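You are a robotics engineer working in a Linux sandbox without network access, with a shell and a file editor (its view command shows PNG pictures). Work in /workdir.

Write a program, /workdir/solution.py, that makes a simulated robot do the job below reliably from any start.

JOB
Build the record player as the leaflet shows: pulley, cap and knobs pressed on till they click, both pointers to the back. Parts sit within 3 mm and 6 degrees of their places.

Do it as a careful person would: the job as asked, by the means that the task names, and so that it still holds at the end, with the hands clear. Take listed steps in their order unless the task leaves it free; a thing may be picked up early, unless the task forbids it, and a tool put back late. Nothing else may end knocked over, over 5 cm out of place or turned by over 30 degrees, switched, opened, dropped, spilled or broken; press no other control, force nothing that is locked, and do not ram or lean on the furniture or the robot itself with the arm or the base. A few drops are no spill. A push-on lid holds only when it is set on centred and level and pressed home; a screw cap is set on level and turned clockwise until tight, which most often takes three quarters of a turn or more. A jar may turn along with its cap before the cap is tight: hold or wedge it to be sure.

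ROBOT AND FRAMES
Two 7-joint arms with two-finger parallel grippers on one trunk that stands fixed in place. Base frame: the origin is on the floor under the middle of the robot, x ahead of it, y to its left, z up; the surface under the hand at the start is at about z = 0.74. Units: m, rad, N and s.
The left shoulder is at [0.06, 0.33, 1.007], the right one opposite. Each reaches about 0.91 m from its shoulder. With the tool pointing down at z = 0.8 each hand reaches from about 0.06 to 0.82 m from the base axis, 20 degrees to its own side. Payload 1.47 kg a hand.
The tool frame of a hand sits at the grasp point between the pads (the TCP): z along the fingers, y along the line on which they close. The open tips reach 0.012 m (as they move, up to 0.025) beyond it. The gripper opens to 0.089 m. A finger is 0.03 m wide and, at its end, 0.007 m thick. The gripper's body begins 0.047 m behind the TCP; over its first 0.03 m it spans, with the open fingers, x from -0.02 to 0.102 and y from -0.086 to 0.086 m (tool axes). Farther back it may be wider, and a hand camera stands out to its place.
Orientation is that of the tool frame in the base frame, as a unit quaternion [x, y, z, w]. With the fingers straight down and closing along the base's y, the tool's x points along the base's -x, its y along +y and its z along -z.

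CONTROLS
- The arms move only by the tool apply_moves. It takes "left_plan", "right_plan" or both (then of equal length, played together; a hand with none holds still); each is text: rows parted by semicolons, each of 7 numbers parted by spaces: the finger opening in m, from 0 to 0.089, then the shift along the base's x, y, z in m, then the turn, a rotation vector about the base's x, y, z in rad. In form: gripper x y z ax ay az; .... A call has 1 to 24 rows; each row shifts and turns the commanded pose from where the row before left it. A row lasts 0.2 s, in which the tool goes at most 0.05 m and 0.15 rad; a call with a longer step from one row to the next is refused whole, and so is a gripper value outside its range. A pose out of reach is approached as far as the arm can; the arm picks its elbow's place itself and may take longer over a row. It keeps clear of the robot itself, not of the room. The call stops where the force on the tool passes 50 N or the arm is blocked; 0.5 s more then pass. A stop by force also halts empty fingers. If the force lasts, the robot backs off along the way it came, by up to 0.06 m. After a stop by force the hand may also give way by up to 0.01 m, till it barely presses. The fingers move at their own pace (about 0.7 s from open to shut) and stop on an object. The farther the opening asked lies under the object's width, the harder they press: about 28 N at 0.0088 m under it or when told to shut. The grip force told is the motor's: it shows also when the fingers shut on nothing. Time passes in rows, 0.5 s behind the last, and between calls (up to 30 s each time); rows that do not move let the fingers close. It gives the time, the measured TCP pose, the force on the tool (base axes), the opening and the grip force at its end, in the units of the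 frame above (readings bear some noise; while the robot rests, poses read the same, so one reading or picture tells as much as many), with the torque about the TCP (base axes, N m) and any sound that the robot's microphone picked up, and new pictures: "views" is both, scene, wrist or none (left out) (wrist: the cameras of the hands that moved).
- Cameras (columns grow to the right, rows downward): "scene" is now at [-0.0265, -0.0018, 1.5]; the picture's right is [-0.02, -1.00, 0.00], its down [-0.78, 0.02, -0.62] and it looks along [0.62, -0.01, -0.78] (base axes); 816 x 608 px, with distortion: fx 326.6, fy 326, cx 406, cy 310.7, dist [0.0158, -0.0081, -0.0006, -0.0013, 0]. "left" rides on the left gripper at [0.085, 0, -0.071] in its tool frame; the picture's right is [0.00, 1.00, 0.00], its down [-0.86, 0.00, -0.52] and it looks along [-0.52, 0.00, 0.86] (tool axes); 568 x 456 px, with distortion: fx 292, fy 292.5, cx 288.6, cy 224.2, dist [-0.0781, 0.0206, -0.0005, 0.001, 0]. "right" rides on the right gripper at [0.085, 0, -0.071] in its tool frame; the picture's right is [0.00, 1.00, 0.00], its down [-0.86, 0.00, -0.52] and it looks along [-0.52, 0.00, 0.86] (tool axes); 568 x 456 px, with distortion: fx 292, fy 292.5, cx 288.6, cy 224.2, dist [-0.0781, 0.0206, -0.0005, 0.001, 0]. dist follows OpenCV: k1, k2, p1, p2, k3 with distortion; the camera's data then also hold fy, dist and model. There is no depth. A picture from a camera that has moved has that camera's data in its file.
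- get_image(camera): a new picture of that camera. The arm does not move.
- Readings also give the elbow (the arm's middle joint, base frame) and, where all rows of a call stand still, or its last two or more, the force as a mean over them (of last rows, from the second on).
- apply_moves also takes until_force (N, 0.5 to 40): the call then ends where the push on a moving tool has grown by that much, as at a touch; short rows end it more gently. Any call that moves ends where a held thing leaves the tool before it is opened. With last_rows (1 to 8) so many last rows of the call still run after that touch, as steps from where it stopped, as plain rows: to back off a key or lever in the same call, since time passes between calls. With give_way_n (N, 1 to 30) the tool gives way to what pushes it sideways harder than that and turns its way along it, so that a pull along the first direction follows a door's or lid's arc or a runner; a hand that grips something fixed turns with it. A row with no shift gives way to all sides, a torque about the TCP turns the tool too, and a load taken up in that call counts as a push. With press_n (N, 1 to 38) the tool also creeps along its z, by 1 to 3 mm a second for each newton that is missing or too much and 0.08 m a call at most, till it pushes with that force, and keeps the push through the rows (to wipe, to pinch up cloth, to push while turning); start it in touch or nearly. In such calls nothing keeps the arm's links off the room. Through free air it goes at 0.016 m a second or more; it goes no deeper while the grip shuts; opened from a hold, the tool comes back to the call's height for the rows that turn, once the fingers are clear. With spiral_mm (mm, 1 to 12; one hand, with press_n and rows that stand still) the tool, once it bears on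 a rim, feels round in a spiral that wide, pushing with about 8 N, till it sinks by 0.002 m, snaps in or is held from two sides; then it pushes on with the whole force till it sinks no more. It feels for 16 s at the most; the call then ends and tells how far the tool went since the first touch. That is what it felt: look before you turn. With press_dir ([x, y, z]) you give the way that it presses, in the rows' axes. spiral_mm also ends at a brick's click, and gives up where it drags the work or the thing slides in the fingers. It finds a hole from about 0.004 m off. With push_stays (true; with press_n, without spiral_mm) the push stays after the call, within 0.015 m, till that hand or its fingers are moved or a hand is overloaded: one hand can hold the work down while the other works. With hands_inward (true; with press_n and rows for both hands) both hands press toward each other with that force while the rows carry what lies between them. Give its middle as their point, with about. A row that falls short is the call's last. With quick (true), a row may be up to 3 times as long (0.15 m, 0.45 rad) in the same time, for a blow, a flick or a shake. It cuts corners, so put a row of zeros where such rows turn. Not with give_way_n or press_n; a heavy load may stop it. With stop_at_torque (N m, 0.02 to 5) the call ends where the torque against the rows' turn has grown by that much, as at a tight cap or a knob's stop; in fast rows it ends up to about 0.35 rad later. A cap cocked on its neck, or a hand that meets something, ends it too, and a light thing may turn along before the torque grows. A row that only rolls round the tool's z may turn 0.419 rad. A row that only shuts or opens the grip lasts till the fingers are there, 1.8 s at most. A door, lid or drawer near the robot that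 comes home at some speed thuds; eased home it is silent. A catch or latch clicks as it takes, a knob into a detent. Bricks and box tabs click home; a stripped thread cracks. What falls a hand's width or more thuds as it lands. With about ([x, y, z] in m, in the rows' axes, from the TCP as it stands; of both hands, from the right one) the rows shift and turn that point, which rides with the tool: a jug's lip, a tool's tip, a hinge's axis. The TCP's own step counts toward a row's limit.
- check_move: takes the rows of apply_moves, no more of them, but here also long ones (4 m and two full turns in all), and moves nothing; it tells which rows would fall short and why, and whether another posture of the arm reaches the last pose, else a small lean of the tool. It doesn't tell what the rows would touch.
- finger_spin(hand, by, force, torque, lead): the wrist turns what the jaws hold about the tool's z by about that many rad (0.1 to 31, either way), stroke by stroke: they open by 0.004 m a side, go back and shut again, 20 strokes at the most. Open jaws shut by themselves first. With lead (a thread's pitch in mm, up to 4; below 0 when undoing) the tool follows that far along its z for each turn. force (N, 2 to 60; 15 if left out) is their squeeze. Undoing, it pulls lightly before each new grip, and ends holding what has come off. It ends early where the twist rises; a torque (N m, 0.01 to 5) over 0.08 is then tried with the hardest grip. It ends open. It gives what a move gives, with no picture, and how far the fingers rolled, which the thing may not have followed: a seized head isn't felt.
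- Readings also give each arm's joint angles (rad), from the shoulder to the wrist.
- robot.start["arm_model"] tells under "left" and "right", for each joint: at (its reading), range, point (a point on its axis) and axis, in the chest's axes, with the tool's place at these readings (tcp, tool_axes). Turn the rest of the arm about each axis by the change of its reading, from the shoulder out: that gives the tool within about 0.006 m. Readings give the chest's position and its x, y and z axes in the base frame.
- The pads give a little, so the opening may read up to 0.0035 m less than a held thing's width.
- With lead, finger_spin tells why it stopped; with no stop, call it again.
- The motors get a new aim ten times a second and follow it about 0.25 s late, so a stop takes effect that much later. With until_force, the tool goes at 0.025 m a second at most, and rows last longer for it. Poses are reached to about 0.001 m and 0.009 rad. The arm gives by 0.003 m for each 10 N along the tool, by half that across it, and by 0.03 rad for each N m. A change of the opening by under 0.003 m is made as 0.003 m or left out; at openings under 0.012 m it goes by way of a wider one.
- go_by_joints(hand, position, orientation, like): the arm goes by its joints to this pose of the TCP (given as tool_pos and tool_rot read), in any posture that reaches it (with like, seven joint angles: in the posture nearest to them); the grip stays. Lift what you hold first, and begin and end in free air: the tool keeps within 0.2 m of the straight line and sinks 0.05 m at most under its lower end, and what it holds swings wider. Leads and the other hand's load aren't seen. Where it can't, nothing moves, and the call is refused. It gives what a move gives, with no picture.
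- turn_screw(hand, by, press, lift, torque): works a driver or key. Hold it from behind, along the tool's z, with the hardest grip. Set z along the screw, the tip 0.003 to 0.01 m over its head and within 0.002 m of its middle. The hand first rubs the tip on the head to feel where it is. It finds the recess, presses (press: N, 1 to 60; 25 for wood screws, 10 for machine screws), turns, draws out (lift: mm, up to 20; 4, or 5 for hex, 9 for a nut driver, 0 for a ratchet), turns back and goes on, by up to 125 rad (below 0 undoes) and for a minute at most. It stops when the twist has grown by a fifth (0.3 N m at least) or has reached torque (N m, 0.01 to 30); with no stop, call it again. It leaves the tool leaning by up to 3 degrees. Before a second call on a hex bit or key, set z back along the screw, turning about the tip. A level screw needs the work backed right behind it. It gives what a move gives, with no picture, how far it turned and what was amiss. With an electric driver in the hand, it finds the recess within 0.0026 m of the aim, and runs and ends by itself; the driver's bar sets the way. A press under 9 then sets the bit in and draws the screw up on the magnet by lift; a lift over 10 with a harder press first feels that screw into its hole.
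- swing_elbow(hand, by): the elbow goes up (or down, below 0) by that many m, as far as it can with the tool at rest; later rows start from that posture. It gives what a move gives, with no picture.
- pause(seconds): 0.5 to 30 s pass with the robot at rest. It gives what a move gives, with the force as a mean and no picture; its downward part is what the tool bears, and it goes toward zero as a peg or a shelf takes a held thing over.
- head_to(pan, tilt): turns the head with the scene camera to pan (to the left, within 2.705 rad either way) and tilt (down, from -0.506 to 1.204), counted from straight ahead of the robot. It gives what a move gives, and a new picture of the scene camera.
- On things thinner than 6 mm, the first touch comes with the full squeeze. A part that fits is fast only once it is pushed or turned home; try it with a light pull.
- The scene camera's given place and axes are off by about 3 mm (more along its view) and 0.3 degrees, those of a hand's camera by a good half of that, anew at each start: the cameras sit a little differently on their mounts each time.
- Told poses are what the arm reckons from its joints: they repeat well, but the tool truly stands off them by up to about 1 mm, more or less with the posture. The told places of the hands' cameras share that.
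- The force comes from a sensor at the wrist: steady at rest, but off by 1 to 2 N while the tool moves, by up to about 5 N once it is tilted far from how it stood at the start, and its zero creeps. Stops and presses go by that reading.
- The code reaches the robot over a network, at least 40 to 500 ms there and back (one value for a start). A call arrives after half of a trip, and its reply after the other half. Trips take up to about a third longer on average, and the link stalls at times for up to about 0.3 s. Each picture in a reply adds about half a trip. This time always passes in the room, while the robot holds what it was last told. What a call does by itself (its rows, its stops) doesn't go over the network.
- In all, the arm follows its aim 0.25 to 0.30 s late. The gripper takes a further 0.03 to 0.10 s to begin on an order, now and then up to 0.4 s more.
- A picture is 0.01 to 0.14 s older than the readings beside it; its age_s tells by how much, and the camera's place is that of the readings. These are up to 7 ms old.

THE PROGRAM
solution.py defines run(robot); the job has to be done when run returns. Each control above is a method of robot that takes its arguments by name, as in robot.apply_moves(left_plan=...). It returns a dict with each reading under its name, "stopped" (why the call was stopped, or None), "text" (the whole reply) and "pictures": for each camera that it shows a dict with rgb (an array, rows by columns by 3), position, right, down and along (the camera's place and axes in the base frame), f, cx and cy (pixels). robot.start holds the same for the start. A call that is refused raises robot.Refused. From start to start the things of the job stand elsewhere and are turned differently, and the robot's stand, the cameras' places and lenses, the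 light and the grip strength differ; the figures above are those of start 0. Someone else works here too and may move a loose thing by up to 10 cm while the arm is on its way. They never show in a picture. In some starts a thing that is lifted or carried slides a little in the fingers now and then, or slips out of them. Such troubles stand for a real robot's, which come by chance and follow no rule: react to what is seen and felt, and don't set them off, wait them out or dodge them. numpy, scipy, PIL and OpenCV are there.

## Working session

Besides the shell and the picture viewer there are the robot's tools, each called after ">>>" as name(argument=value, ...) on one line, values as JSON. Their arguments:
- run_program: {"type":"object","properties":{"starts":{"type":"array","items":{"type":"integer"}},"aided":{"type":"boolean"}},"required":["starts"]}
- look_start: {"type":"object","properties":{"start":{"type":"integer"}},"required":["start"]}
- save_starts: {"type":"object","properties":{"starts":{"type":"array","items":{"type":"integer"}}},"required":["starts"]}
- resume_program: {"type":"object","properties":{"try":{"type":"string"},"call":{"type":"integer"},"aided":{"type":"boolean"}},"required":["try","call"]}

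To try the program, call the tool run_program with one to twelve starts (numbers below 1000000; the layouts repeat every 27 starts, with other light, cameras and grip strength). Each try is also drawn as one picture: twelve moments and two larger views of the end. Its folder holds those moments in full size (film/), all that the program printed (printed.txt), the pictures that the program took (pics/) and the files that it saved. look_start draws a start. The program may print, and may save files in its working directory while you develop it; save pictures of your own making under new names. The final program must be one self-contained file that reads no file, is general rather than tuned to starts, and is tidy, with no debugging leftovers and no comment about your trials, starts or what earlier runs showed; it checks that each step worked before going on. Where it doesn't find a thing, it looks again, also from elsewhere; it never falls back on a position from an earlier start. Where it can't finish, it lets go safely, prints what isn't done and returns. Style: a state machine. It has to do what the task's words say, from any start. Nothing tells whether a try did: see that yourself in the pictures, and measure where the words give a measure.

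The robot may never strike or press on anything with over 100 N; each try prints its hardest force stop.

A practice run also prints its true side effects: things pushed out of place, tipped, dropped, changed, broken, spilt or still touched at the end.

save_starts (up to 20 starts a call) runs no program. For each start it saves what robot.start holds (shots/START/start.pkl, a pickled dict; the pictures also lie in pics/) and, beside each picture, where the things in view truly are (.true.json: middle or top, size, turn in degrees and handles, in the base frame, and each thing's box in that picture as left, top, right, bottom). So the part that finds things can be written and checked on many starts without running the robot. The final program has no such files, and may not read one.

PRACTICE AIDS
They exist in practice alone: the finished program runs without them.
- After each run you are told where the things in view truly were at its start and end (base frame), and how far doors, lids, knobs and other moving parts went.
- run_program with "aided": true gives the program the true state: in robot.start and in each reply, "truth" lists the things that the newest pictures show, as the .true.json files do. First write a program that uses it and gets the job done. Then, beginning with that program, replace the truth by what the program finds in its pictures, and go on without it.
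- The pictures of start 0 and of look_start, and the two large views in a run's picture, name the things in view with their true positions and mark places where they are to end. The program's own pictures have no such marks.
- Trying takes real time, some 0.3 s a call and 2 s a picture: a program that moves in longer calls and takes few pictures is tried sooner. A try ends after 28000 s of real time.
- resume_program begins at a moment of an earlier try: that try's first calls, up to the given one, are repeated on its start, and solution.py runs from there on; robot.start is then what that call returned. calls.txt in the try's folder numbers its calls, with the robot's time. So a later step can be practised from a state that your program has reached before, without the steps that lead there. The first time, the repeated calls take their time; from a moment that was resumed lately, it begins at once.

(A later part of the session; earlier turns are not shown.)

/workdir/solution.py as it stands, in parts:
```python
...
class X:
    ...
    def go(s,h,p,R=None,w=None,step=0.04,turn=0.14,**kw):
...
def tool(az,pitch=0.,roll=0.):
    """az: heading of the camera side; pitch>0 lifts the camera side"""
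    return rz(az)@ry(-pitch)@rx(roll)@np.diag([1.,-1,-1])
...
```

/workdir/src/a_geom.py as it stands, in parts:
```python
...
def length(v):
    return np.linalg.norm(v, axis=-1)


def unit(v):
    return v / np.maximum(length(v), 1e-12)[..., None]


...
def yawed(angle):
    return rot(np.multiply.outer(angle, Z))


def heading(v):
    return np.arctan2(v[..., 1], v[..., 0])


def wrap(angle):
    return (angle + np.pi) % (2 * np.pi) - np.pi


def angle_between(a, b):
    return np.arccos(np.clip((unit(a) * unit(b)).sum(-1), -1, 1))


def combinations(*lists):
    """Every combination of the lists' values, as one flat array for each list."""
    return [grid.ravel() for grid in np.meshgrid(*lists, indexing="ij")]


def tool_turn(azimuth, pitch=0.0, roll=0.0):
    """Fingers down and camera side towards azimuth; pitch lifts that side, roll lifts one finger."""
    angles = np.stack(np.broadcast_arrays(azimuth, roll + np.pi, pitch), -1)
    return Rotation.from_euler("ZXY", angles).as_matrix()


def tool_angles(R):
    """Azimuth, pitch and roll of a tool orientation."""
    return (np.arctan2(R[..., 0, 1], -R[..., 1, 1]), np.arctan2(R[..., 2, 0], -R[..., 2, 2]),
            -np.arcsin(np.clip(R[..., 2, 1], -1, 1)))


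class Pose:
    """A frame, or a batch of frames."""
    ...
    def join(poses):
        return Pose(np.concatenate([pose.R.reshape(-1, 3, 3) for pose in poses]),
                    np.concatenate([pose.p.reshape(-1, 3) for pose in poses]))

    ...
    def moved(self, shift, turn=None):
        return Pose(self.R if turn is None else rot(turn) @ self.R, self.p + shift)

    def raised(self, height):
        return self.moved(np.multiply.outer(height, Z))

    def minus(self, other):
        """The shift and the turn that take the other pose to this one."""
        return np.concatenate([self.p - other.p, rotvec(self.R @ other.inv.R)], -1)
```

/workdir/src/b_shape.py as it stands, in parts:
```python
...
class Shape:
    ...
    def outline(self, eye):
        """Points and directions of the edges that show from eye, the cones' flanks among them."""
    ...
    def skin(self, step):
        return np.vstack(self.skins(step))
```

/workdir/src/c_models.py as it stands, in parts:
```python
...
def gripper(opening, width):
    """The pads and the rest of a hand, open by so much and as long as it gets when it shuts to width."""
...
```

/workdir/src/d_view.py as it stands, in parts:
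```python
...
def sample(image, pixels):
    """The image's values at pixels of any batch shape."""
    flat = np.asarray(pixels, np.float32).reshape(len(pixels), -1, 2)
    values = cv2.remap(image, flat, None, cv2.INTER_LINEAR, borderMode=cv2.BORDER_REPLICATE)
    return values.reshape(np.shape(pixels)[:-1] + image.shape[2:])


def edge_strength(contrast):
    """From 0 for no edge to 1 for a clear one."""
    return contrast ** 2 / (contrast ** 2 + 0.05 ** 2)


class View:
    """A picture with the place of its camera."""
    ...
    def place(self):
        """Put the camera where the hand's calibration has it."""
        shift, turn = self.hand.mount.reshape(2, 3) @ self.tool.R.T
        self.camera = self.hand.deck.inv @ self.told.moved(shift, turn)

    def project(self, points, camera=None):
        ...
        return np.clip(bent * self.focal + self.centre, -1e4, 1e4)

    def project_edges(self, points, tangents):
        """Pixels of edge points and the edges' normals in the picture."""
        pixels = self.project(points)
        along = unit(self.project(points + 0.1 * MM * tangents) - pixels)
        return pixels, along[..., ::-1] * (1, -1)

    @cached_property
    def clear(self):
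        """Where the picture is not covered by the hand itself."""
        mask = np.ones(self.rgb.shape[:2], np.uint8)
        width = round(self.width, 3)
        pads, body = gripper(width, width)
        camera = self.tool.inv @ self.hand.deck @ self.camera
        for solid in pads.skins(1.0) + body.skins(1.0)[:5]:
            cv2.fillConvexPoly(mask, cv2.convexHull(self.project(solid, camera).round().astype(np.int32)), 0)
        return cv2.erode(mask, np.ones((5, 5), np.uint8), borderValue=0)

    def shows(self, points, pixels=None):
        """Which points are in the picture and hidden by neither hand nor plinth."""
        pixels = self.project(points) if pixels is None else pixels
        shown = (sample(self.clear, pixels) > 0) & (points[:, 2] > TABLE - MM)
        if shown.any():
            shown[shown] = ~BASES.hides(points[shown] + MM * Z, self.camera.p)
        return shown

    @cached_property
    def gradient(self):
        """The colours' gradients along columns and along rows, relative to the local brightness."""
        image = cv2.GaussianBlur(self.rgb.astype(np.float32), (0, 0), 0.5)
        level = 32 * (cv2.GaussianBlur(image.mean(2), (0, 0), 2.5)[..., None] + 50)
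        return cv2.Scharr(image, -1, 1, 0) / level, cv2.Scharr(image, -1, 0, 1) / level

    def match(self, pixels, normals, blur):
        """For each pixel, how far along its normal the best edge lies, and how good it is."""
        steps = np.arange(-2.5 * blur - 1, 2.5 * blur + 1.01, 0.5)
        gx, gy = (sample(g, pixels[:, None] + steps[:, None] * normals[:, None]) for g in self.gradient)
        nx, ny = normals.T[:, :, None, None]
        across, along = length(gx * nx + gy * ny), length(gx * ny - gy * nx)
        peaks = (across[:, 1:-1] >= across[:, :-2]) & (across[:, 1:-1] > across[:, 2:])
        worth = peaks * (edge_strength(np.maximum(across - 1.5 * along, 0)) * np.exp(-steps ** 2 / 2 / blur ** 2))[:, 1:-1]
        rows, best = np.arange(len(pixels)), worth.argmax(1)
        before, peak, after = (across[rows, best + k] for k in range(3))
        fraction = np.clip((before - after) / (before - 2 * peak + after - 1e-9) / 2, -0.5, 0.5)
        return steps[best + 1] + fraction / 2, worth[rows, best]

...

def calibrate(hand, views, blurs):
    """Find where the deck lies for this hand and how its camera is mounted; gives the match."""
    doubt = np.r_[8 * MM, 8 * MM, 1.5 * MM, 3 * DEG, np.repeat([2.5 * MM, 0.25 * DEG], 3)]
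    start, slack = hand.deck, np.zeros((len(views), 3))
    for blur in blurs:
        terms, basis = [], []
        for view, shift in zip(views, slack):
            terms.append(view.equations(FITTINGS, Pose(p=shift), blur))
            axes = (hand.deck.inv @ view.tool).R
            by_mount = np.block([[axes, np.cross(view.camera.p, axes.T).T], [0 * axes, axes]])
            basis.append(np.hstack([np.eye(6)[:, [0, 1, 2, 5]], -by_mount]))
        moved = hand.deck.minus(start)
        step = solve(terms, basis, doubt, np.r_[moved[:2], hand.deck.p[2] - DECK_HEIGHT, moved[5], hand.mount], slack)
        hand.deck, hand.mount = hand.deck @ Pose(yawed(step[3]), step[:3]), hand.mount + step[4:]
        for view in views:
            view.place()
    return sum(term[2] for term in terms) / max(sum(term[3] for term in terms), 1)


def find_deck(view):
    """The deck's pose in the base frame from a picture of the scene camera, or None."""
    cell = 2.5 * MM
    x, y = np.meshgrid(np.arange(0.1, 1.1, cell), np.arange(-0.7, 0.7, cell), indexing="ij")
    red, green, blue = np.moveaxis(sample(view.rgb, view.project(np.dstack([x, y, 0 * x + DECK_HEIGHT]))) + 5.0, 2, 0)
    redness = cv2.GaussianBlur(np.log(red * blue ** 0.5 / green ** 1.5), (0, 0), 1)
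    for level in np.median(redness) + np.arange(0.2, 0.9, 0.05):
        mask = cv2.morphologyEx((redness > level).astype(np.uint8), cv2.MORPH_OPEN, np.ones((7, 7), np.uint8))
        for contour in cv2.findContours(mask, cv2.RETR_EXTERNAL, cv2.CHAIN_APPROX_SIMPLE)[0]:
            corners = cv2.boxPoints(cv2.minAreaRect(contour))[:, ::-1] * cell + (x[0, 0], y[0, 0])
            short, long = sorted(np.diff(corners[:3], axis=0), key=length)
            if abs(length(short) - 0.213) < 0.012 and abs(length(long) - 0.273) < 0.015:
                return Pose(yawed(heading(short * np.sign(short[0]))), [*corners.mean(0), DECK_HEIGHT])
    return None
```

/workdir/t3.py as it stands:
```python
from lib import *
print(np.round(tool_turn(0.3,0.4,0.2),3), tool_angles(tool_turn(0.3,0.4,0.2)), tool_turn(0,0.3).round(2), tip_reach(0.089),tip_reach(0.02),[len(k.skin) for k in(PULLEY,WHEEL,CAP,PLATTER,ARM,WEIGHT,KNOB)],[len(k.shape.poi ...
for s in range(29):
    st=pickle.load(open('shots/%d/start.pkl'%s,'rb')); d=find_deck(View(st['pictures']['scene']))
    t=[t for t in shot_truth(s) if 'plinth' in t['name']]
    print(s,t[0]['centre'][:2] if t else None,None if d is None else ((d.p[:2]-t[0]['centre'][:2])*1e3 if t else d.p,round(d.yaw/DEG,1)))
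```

```bash
cd /workdir && python3 - <<'EOF'
s=open('src/d_view.py').read()
i=s.index('def find_deck')
s=s[:i]+'''def find_deck(view):
    """The red deck's pose in the base frame from a picture of the scene camera, or None."""
    cell = 4 * MM
    x, y = np.meshgrid(np.arange(0.1, 1.1, cell), np.arange(-0.7, 0.7, cell), indexing="ij")
    red, green, blue = np.moveaxis(sample(view.rgb, view.project(np.dstack([x, y, 0 * x + DECK_HEIGHT]))) + 5.0, 2, 0)
    redness = np.log(red * blue ** 0.5 / green ** 1.5)
    redness = np.clip(redness - np.median(redness), 0, 0.8)
    around = np.dstack([*np.mgrid[-52:53, -52:53], np.zeros((105, 105))]) * cell
    best, deck = 0.15, None
    for yaw in np.arange(-45, 45, 3) * DEG:
        outside = (np.abs(around @ yawed(yaw)) - (0.107, 0.137, 1)).max(2)
        inner, outer = (outside < 0) & (outside > -0.04), (outside >= 0) & (outside < 0.02)
        contrast = cv2.filter2D(redness, -1, inner / inner.sum() - outer / outer.sum())
        if contrast.max() > best:
            best, at = contrast.max(), contrast.argmax()
            deck = Pose(yawed(yaw), (x.flat[at], y.flat[at], DECK_HEIGHT))
    return deck
'''
s=s.replace('''    def match(self, pixels''','''    @cached_property
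    def edge_maps(self):
        """For eight directions of the normal, how clear an edge lies at or beside each pixel, up to 255."""
        gx, gy = self.gradient
        xx, xy, yy = (gx * gx).sum(2), (gx * gy).sum(2), (gy * gy).sum(2)
        maps = []
        for c, s in yawed(np.arange(8) * np.pi / 8)[:, :2, 0].astype(np.float32):
            across = np.abs(c * c * xx + 2 * c * s * xy + s * s * yy)
            strength = edge_strength(np.maximum(np.sqrt(across) - 1.5 * np.sqrt(np.abs(xx + yy - across)), 0))
            maps.append(cv2.blur(cv2.dilate(strength * self.clear, np.ones((2, 2))), (2, 2), anchor=(0, 0)))
        return (np.array(maps) * 255).astype(np.uint8)

    def vote(self, points, tangents, shifts):
        """For each set of edge points and each shift of it, the summed edges under it; and its points in view."""
        pixels, normals = self.project_edges(points, tangents)
        middle = points.reshape(-1, 3).mean(0)
        jumps = (self.project(middle + shifts) - self.project(middle)).round().astype(np.int32)
        _, rows, columns = self.edge_maps.shape
        shown = sample(self.clear, pixels) > 0
        pixels = pixels.round().astype(np.int32)
        layers = (heading(normals) * 8 / np.pi).round().astype(np.int32) % 8
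        index = (layers * rows + pixels[..., 1]) * columns + pixels[..., 0]
        found = self.edge_maps.take(index[..., None] + (jumps[:, 1] * columns + jumps[:, 0]), mode="clip")
        return (found * shown[..., None]).sum(-2, dtype=np.int32) / 255, shown.sum(-1)

    def match(self, pixels''')
s=s.replace('''def calibrate(hand''','''def square(reach, step):
    """Level shifts on a grid."""
    line = np.arange(-round(reach / step), round(reach / step) + 1) * step
    return np.c_[*combinations(line, line, [0.0])]


def align(hand, view):
    """Correct a rough guess of where the deck lies by a search in one picture."""
    points, tangents = FITTINGS.outline(view.camera.p)
    for reach, step, turn in ((24 * MM, 1.5 * MM, 1.5 * DEG), (4 * MM, 0.5 * MM, 0.5 * DEG)):
        turns, shifts = Pose(yawed(np.arange(-2, 3) * turn)), square(reach, step)
        votes, _ = view.vote(turns(points), turns(tangents), shifts)
        best_turn, best_shift = np.unravel_index(votes.argmax(), votes.shape)
        hand.deck = hand.deck @ turns[best_turn].moved(shifts[best_shift])
        view.place()


def calibrate(hand''')
open('src/d_view.py','w').write(s)
EOF
cat > src/e_relief.py <<'EOF'


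# ------------------------------------------------------- what is in the way

class Relief:
    """The height of everything round the plinth, on a grid of 1 mm."""

    CORNER, SIZE = np.array([-0.45, -0.7]), np.array([900, 1400])

    def __init__(self, grid):
        self.grid, self.widened = grid, {}

    @classmethod
    def bare(cls):
        """Table, board and plinth, and the room behind them that is left to the leaflet."""
        x, y = np.meshgrid(*(cls.CORNER[k] + np.arange(cls.SIZE[k]) * MM for k in range(2)), indexing="ij", sparse=True)
        grid = np.full(cls.SIZE, TABLE, np.float32)
        for origin, half in zip(BASES.origins[::-1], BASES.halves[::-1]):
            grid[(np.abs(x - origin[0]) <= half[0]) & (np.abs(y - origin[1]) <= half[1])] = origin[2] + half[2]
        leaflet = (x > 0.2) * (np.abs(y) < 0.3) * np.minimum(0.03 + 3 * (x - 0.2), 0.275)
        return cls(grid + leaflet.astype(np.float32))

    def cells(self, points):
        index = np.clip((points[..., :2] - self.CORNER) / MM + 0.5, 0, self.SIZE - 1).astype(np.int32)
        return index[..., 0] * self.SIZE[1] + index[..., 1]

    def plus(self, things):
        """This relief with more shapes on it, given as pairs of shape and pose."""
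        grid = self.grid.copy()
        for shape, pose in things:
            points = pose(shape.skin(0.7 * MM))
            np.maximum.at(grid.ravel(), self.cells(points), points[:, 2].astype(np.float32))
        return Relief(grid)

    def height(self, points, within=0):
        """The greatest height within so many mm of each point."""
        if within not in self.widened:
            kernel = cv2.getStructuringElement(cv2.MORPH_ELLIPSE if within < 6 else cv2.MORPH_RECT, (2 * within + 1,) * 2)
            self.widened[within] = cv2.dilate(self.grid, kernel) if within else self.grid
        return self.widened[within].take(self.cells(points))

    def gap(self, points, within=0):
        """How far the nearest point of each set lies above the relief."""
        return (points[..., 2] - self.height(points, within)).min(-1)


GROUND = Relief.bare()
EOF
cat > src/f_hand.py <<'EOF'


# ------------------------------------------------------------------- hands

class Trouble(Exception):
    """A step did not go as it should."""


class Link:
    """The robot, with its latest readings and the number of clicks it has heard."""

    def __init__(self, robot):
        self.robot, self.reading, self.clicks = robot, robot.start, 0

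    def call(self, control, **arguments):
        try:
            reply = getattr(self.robot, control)(**arguments)
        except self.robot.Refused as refusal:
            raise Trouble(f"{control} was refused: {refusal}") from refusal
        if "left_tool_pos" in reply:
            self.reading = reply
        self.clicks += any(sound in str(reply.get("heard", "")) for sound in ("snap", "click"))
        return reply


class Hand:
    """One arm with its gripper and camera. Poses are the tool's, in the frame of the deck."""

    def __init__(self, link, side):
        self.link, self.side, self.sign = link, side, 1 if side == "left" else -1
        self.deck, self.mount = Pose(), np.zeros(6)
        self.aim, self.opening = self.told, OPEN

    def read(self, name):
        return np.array(self.link.reading[f"{self.side}_{name}"])

    @property
    def told(self):
        return Pose(Rotation.from_quat(self.read("tool_rot")).as_matrix(), self.read("tool_pos"))

    @property
    def pose(self):
        return self.deck.inv @ self.told

    @property
    def width(self):
        return float(self.read("width"))

    @property
    def shoulder(self):
        return self.deck.inv(np.array([0.06, 0.33 * self.sign, 1.007]))

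    @property
    def parking(self):
        return self.deck.inv @ Pose(tool_turn(0.0), (0.27, 0.56 * self.sign, 1.05))

    def strain(self, poses):
        """How awkward poses are for the arm: 0 for easy ones, infinite for those out of reach."""
        line = poses(-0.247 * Z) - self.shoulder
        across = line - (line * poses.axis).sum(-1)[..., None] * poses.axis
        wrist = line - 0.076 * unit(across)
        reach, outward = length(wrist), unit(line * (1, 1, 0))
        bend = np.arccos(np.clip((reach ** 2 + 0.351 ** 2 - 0.298 ** 2) / (2 * 0.351 * reach), -1, 1))
        dip = bend + 13 * DEG - np.arcsin(wrist[..., 2] / reach)
        forearm = np.cos(dip)[..., None] * outward - np.sin(dip)[..., None] * Z
        above = np.sin(dip)[..., None] * outward + np.cos(dip)[..., None] * Z
        straight, folded_back = angle_between(forearm, poses.axis), (above * poses.axis).sum(-1)
        twist = np.abs(wrap(tool_angles(poses.R)[0] - heading(line)))
        over = np.array([(reach - 0.56) / 0.075, (0.27 - reach) / 0.08, (twist - 110 * DEG) / (60 * DEG),
                         (35 * DEG - straight) / (20 * DEG), folded_back / 0.35]).clip(0)
        return np.where(over.max(0) > 1, np.inf, 4 * (over ** 2).sum(0))

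    def state(self, pose):
        """Position and angles of a pose; the azimuth is counted the way the wrist gets to it."""
        azimuth, pitch, roll = tool_angles(pose.R)
        outward = heading(pose(-0.247 * Z) - self.shoulder)
        if length(pose.p - self.pose.p) < 3 * MM and length(pose.minus(self.pose)[3:]) < 2 * DEG:
            outward += self.sign * self.read("joint angles")[6]
        return np.r_[pose.p, outward + wrap(azimuth - outward), pitch, roll]

    def route(self, start, goal, relief, bulk, speed=0.04):
        """Poses, one for each row, that lead from start to goal as low as bulk, the tool's points, may go."""
        def poses(states):
            return Pose(tool_turn(*states[:, 3:].T), states[:, :3])

        def rows(states, step):
            change = np.diff(states, axis=0)
            clock = np.r_[0, np.cumsum(np.maximum(length(change[:, :3]) / step, np.abs(change[:, 3:]).sum(1) / 0.14))]
            ticks = np.linspace(0, clock[-1], int(np.ceil(clock[-1] - 0.01)) + 1)[1:]
            return np.array([np.interp(ticks, clock, column) for column in states.T]).T

        first, last = self.state(start), self.state(goal)
        line = np.linspace(first, last, 40)
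        points = poses(line)(bulk)
        lack = 12 * MM - np.minimum(relief.gap(points, 20), points[..., 2].min(1) - BOARD - 20 * MM)
        apart = length(line[:, None, :2] - line[:, :2]) + 0.1 * np.abs(line[:, None, 3:] - line[:, 3:]).sum(2)
        line[:, 2] = np.maximum(line[:, 2], (line[:, 2] + lack - 0.7 * np.maximum(apart - 0.02, 0)).max(1))
        up, down = rows(np.array([first, line[0]]), 0.025), rows(np.array([line[-1], last]), 0.025)
        return poses(np.vstack([up, up[-1:], rows(line, speed), line[-1:] if len(down) else down, down, last]))

    def plan(self, start, poses):
        """The rows that take the commanded pose from start through poses."""
        poses = self.deck @ poses
        steps = poses.minus(Pose.join([start, poses[:-1]]))
        return ";".join(" ".join(f"{value:.6f}" for value in (self.opening, *step)) for step in steps)

    def can_follow(self, poses):
        """Ask the robot whether a chain of poses is in reach from where the hand is."""
        picked = np.unique(np.linspace(0, len(poses) - 1, 24).round().astype(int))
        try:
            reply = self.link.call("check_move", **{f"{self.side}_plan": self.plan(self.aim, poses[picked])})
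        except Trouble:
            return False
        return "fall short" not in reply["text"]

    def follow(self, poses, **options):
        """Go through poses, a row for each. Gives why the arm stopped, or None."""
        for k in range(0, len(poses), 24):
            chunk = poses[k:k + 24]
            reply = self.link.call("apply_moves", **{f"{self.side}_plan": self.plan(self.aim, chunk)}, **options)
            self.aim = self.deck @ chunk[-1]
            miss = self.told.minus(self.aim)
            settled = not reply["stopped"] and length(miss[:3]) < 2 * MM and length(miss[3:]) < DEG
            self.aim = self.aim.moved(*(miss * (0.3 if settled else 1)).reshape(2, 3))
            if reply["stopped"]:
                return reply["stopped"]
            if "press_n" not in options and (length(miss[:3]) > 8 * MM or length(miss[3:]) > 4 * DEG):
                return "the arm fell short"
        return None

    def slide(self, goal, step=0.02, **options):
        """Go to a near pose in a straight line."""
        start = self.deck.inv @ self.aim
        change = goal.minus(start)
        count = max(1, int(np.ceil(max(length(change[:3]) / step, length(change[3:]) / 0.1))))
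        shares = np.arange(1, count + 1)[:, None] / count
        return self.follow(start.moved(shares * change[:3], shares * change[3:]), **options)

    def rise(self, height, step=0.02):
        return self.slide((self.deck.inv @ self.aim).raised(height), step)

    def feel(self, goal, force=2.5):
        """Go slowly to a pose. Tells whether the tool met something on the way."""
        return bool(self.slide(goal, 4 * MM, until_force=force))

    def hold_still(self, rows=1, **options):
        return self.follow(Pose.join([self.deck.inv @ self.aim] * rows), **options)

    def press(self, force, **options):
        return self.hold_still(6, press_n=force, press_dir=[0, 0, -1], **options)

    def grip(self, opening):
        self.opening = min(opening, OPEN)
        self.hold_still()

    def untangle(self, pose):
        """Go by the joints to a pose, in the arm's plain posture."""
        told = self.deck @ pose
        outward = heading(told.p - self.deck(self.shoulder))
        twist = wrap(tool_angles(told.R)[0] - outward)
        self.link.call("go_by_joints", hand=self.side, position=told.p.tolist(),
                       orientation=Rotation.from_matrix(told.R).as_quat().tolist(),
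                       like=[-self.sign * float(outward), -0.3, 0, 2.1, 0, 1.3, self.sign * float(twist)])
        self.aim = self.told

    def look(self):
        return View(self.link.call("get_image", camera=self.side)["pictures"][self.side], self)
EOF
cat > src/k_cell.py <<'EOF'


# ------------------------------------------------- both hands at the table

class Cell:
    """The two hands, and what is known of the things they move among."""

    def __init__(self, robot):
        self.link = Link(robot)
        self.hands = [Hand(self.link, side) for side in ("left", "right")]
        self.fixed = GROUND.plus([(FITTINGS, Pose()), (BOARD_STAND, Pose())])
        self.relief = self.fixed
        self.working = None

    @staticmethod
    def bulk(hand, load=np.zeros((0, 3))):
        """Points all over a hand and its load, in the tool's frame."""
        return np.vstack([shape.skin(0.02) for shape in gripper(OPEN, 0.0) + gripper(0.0, 0.0)] + [load])

    def route(self, hand, start, goal):
        return hand.route(start, goal, self.relief, self.bulk(hand))

    def use(self, hand):
        """Take the other hand out of this one's way."""
        if self.working not in (None, hand):
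            self.travel(self.working, self.working.parking)
        self.working = hand

    def travel(self, hand, goal):
        stopped = hand.follow(self.route(hand, hand.pose, goal))
        if stopped:
            raise Trouble(f"the {hand.side} hand did not get through: {stopped}")

    def viewpoints(self, hand, target, distance, pitch, earlier=()):
        """Tool poses that show a point, from about that distance and pitch, and their costs; the best first."""
        azimuths, pitches, scales = combinations(np.arange(0, 360, 15) * DEG, np.arange(-30, 41, 10) * DEG,
                                                 (1, 1.2, 1.45, 1.8))
        cameras = Pose(tool_turn(azimuths, pitches)) @ CAMERA
        rays = cameras.R @ (0, -np.sin(0.15), np.cos(0.15)) * (distance * scales)[:, None]
        poses = Pose(cameras.R, target - rays) @ CAMERA.inv
        turn = np.abs(wrap(azimuths - tool_angles(hand.pose.R)[0]))
        cost = (hand.strain(poses) + np.abs(pitches - pitch) / (12 * DEG) + 8 * (scales - 1)
                + turn / (60 * DEG) + length(poses.p - hand.pose.p) / 0.3)
        for view in earlier:
            apart = np.abs(wrap(azimuths - tool_angles((view.hand.deck.inv @ view.tool).R)[0]))
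            cost += np.maximum(75 * DEG - apart, 0) / (12 * DEG)
        points = poses(self.bulk(hand))
        sight = target - rays[:, None] * np.linspace(0.15, 1, 30)[:, None]
        cost[(self.relief.gap(points, 20) < 13 * MM) | (points[..., 2].min(1) < BOARD + 33 * MM)] = np.inf
        cost[self.relief.gap(sight, 5) < 0] += 8
        order = np.argsort(cost)[:np.isfinite(cost).sum()]
        return poses[order], cost[order]

    def look_at(self, hand, target, distance, pitch, earlier=()):
        """A picture of a point, taken from another side than the earlier views; None if the hand gets no view."""
        self.use(hand)
        hand.opening = OPEN
        poses, _ = self.viewpoints(hand, np.array(target), distance, pitch, earlier)
        for k in range(0, min(len(poses), 24), 3):
            path = self.route(hand, hand.pose, poses[k])
            if hand.can_follow(path) and not hand.follow(path):
                return hand.look()
        return None
EOF
cat > dev_collect.py <<'EOF'


import pickle
def truth_of(reply):
    t=reply.get('truth') or []
    return t['things'] if isinstance(t,dict) else t
def run(robot):
    cell=Cell(robot); link=cell.link; saved=[]; truths={}
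    def keep(view,tag):
        if view is None: print('NO VIEW',tag); return
        for t in truth_of(link.reading): truths[(t['name'],tuple(np.round(t['centre'],2)))]=t
        saved.append(dict(tag=tag,side=view.hand.side,pic=link.reading['pictures'][view.hand.side],tool=(view.tool.R.copy(),view.tool.p.copy()),width=view.width))
        print(tag,view.hand.side,'t=%.1f'%link.reading['time_s'],np.round(view.hand.pose.p,3),np.round(np.array(tool_angles(view.hand.pose.R))/DEG),view.hand.read('joint angles'),flush=True)
    for hand in cell.hands:
        hand.deck=Pose(p=(2,0,DECK_HEIGHT)); cell.travel(hand,hand.parking)
    pic=link.call('get_image',camera='scene')['pictures']['scene']; deck=find_deck(View(pic))
    for t in truth_of(link.reading): truths[(t['name'],tuple(np.round(t['centre'],2)))]=t
    print('deck',deck.p,deck.yaw,[t['centre'] for t in truths.values() if 'plinth' in t['name']])
    for hand in cell.hands: hand.deck=deck
    for hand in cell.hands:
        s=hand.sign; spot=np.array([-0.025,0.075,0.01]) if s>0 else np.array([-0.02,-0.06,0.01])
        views=[cell.look_at(hand,spot,0.23,20*DEG)]; keep(views[0],'cal'); align(hand,views[0]); print('first',calibrate(hand,views,(3,2,1.5)),hand.deck.p)
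        for pitch in(-10,30,-10):
            v=cell.look_at(hand,spot,0.16,pitch*DEG,views); keep(v,'cal')
            if v: views.append(v)
        print('cal',calibrate(hand,views,(5,4,3,2,2,1.5,1,1)),hand.deck.p,hand.deck.yaw,hand.mount*1e3,flush=True)
        if s>0: cell.hands[1].deck=hand.deck
        views=[]
        for x,y in((0.06,0.25),(0.04,0.41),(-0.15,0.41),(-0.13,0.24),(-0.19,0.08)):
            v=cell.look_at(hand,(x,s*y,BOARD),0.26,20*DEG); keep(v,'survey')
        for t in list(truths.values()):
            if any(k in t['name'] for k in('plinth','board','leaflet','platter')): continue
            p=hand.deck.inv(np.array(t['centre'],float))
            best=min(cell.hands,key=lambda h:length(p-h.shoulder))
            if best is not hand or 'arm' in t['name']: continue
            v=cell.look_at(hand,p,0.14,-10*DEG); keep(v,'close '+t['name'])
            if v: keep(cell.look_at(hand,p,0.14,-10*DEG,[v]),'close '+t['name'])
    pickle.dump(dict(views=saved,truth=list(truths.values()),scene=pic,cal={h.side:(h.deck.R.copy(),h.deck.p.copy(),h.mount) for h in cell.hands}),open('data.pkl','wb'))
EOF
python3 t3.py | tail -29 | cut -c1-80 | paste - - ; cat src/*.py dev_collect.py > solution.py
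```

```text
0 [0.627, 0.025] (array([-3.,  7.]), np.float64(0.0))	1 [0.627, 0.125] (array([ 1., -1.]), np.float64(0.0))
2 [0.677, 0.075] (array([3., 5.]), np.float64(0.0))	3 [0.677, 0.025] (array([-5., -1.]), np.float64(0.0))
4 [0.627, -0.025] (array([-3.,  1.]), np.float64(0.0))	5 [0.677, -0.025] (array([-1.,  9.]), np.float64(0.0))
6 [0.677, 0.125] (array([-1.,  3.]), np.float64(0.0))	7 [0.427, 0.125] (array([-3., -1.]), np.float64(0.0))
8 [0.627, 0.175] (array([1., 1.]), np.float64(0.0))	9 [0.677, 0.025] (array([-5., -1.]), np.float64(0.0))
10 [0.627, 0.125] (array([ 1., -5.]), np.float64(0.0))	11 None (array([0.724, 0.124, 0.811]), np.float64(0.0))
12 [0.527, 0.125] (array([-7., -5.]), np.float64(0.0))	13 [0.677, 0.175] (array([-9.,  5.]), np.float64(0.0))
14 [0.427, 0.225] (array([5., 3.]), np.float64(0.0))	15 [0.577, 0.075] (array([7., 1.]), np.float64(0.0))
16 [0.577, 0.075] (array([-1.,  5.]), np.float64(0.0))	17 [0.577, 0.175] (array([-1.,  5.]), np.float64(0.0))
18 [0.527, 0.025] (array([ 1., -1.]), np.float64(0.0))	19 [0.677, 0.125] (array([-1., -1.]), np.float64(0.0))
20 [0.577, -0.025] (array([3., 1.]), np.float64(0.0))	21 [0.677, 0.025] (array([3., 3.]), np.float64(0.0))
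22 [0.677, 0.125] (array([ 3., -1.]), np.float64(0.0))	23 [0.477, -0.025] (array([ 7., -3.]), np.float64(0.0))
24 [0.577, 0.125] (array([3., 7.]), np.float64(0.0))	25 [0.627, 0.075] (array([-7.,  1.]), np.float64(0.0))
26 [0.627, 0.025] (array([-7., -1.]), np.float64(0.0))	27 [0.627, 0.025] (array([ 1., -5.]), np.float64(0.0))
28 [0.627, 0.125] (array([ 1., -1.]), np.float64(0.0))	
```

>>> run_program(starts=[11,14], aided=true)

```text
start 11: the program crashed; ended at 17 s after 6 calls; force stops 0; side effects: none; picture: runs/015_start11/film.png
truly, at the start (base frame, m): idler wheel middle [0.679, -0.325, 0.744], turned 5.0 degrees; platter middle [0.781, 0.434, 0.77], turned 143.0 degrees; pickup arm middle [0.751, -0.221, 0.757], turned 0.0 degrees; counterweight middle [0.585, -0.103, 0.758], turned -173.0 degrees; motor pulley middle [0.505, -0.054, 0.746], turned -106.0 degrees; idler cap middle [0.536, 0.195, 0.756], turned -143.0 degrees; pointer knob middle [0.513, 0.425, 0.749], turned -48.0 degrees; pointer knob middle [0.601, 0.454, 0.76], turned 140.0 degrees
truly, at the end (base frame, m): idler wheel middle [0.679, -0.325, 0.744], turned 5.0 degrees; platter middle [0.781, 0.434, 0.77], turned 143.0 degrees; pickup arm middle [0.751, -0.221, 0.757], turned 0.0 degrees; counterweight middle [0.585, -0.103, 0.758], turned -173.0 degrees; motor pulley middle [0.505, -0.054, 0.746], turned -106.0 degrees; idler cap middle [0.536, 0.195, 0.756], turned -143.0 degrees; pointer knob middle [0.513, 0.425, 0.749], turned -48.0 degrees; pointer knob middle [0.601, 0.454, 0.76], turned 140.0 degrees; record player plinth middle [0.727, 0.125, 0.804], turned -90.0 degrees; grey job board middle [0.697, 0.125, 0.759], turned -90.0 degrees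; record player leaflet middle [1.064, 0.122, 0.873], turned -101.0 degrees
deck [0.724 0.124 0.811] 0.0 []
Traceback (most recent call last):
  File "solution.py", line 899, in run
    views=[cell.look_at(hand,spot,0.23,20*DEG)]; keep(views[0],'cal'); align(hand,views[0]); print('first',calibrate(hand,views,(3,2,1.5)),hand.deck.p)
                                                 ~~~~^^^^^^^^^^^^^^^^
  File "solution.py", line 889, in keep
    saved.append(dict(tag=tag,side=view.hand.side,pic=link.reading['pictures'][view.hand.side],tool=(view.tool.R.copy(),view.tool.p.copy()),width=view.width))
                                                      ~~~~~~~~~~~~~~~~~~~~~~~~^^^^^^^^^^^^^^^^
KeyError: 'left'

start 14: the program crashed; ended at 16 s after 6 calls; force stops 0; side effects: none; picture: runs/015_start14/film.png
truly, at the start (base frame, m): idler wheel middle [0.427, 0.004, 0.755], turned -167.0 degrees; platter middle [0.478, 0.52, 0.77], turned 51.0 degrees; pickup arm middle [0.468, -0.166, 0.757], turned -70.0 degrees; counterweight middle [0.216, 0.146, 0.753], turned -36.0 degrees; motor pulley middle [0.488, 0.056, 0.757], turned 70.0 degrees; idler cap middle [0.231, 0.256, 0.756], turned -47.0 degrees; pointer knob middle [0.267, 0.207, 0.76], turned -19.0 degrees; pointer knob middle [0.269, 0.31, 0.76], turned -161.0 degrees; record player plinth middle [0.427, 0.225, 0.804], turned -90.0 degrees; grey job board middle [0.397, 0.225, 0.759], turned -90.0 degrees; record player leaflet middle [0.795, 0.19, 0.873], turned -106.0 degrees
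truly, at the end (base frame, m): idler wheel middle [0.427, 0.004, 0.755], turned -167.0 degrees; platter middle [0.478, 0.52, 0.77], turned 51.0 degrees; pickup arm middle [0.468, -0.166, 0.757], turned -70.0 degrees; counterweight middle [0.216, 0.146, 0.753], turned -36.0 degrees; motor pulley middle [0.488, 0.056, 0.757], turned 70.0 degrees; idler cap middle [0.231, 0.256, 0.756], turned -47.0 degrees; pointer knob middle [0.267, 0.207, 0.76], turned -19.0 degrees; pointer knob middle [0.269, 0.31, 0.76], turned -161.0 degrees; record player plinth middle [0.427, 0.225, 0.804], turned -90.0 degrees; grey job board middle [0.397, 0.225, 0.759], turned -90.0 degrees; valve carton middle [0.462, -0.708, 0.752], turned -10.0 degrees; brown mailer left inner wall middle [0.347, -0.807, 0.741], turned to -0.0 degrees (shut 90.0, open 0.0); brown mailer left wall top middle [0.347, -0.838, 0.741], turned to -0.0 degrees (shut 90.0, open 0.0); record player leaflet middle [0.795, 0.19, 0.873], turned -106.0 degrees; brown mailer left outer wall middle [0.347, -0.87, 0.741], turned to -0.0 degrees (shut 90.0, open 0.0); brown mailer left front ear middle [0.268, -0.881, 0.741], turned to -0.0 degrees (shut 90.0, open 0.0)
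truly, parts that move: brown mailer left inner wall turns from 90 (shut) to 0 (open) degrees: -0 at the start, -0 to -0 on the way, -0 at the end; brown mailer left wall top turns from 90 (shut) to 0 (open) degrees: -0 at the start, -0 to -0 on the way, -0 at the end; brown mailer left outer wall turns from 90 (shut) to 0 (open) degrees: -0 at the start, -0 to -0 on the way, -0 at the end; brown mailer left front ear turns from 90 (shut) to 0 (open) degrees: -0 at the start, -0 to -0 on the way, -0 at the end
deck [0.432 0.228 0.811] 0.0 []
Traceback (most recent call last):
  File "solution.py", line 899, in run
    views=[cell.look_at(hand,spot,0.23,20*DEG)]; keep(views[0],'cal'); align(hand,views[0]); print('first',calibrate(hand,views,(3,2,1.5)),hand.deck.p)
                                                 ~~~~^^^^^^^^^^^^^^^^
  File "solution.py", line 889, in keep
    saved.append(dict(tag=tag,side=view.hand.side,pic=link.reading['pictures'][view.hand.side],tool=(view.tool.R.copy(),view.tool.p.copy()),width=view.width))
                                                      ~~~~~~~~~~~~~~~~~~~~~~~~^^^^^^^^^^^^^^^^
KeyError: 'left'
```

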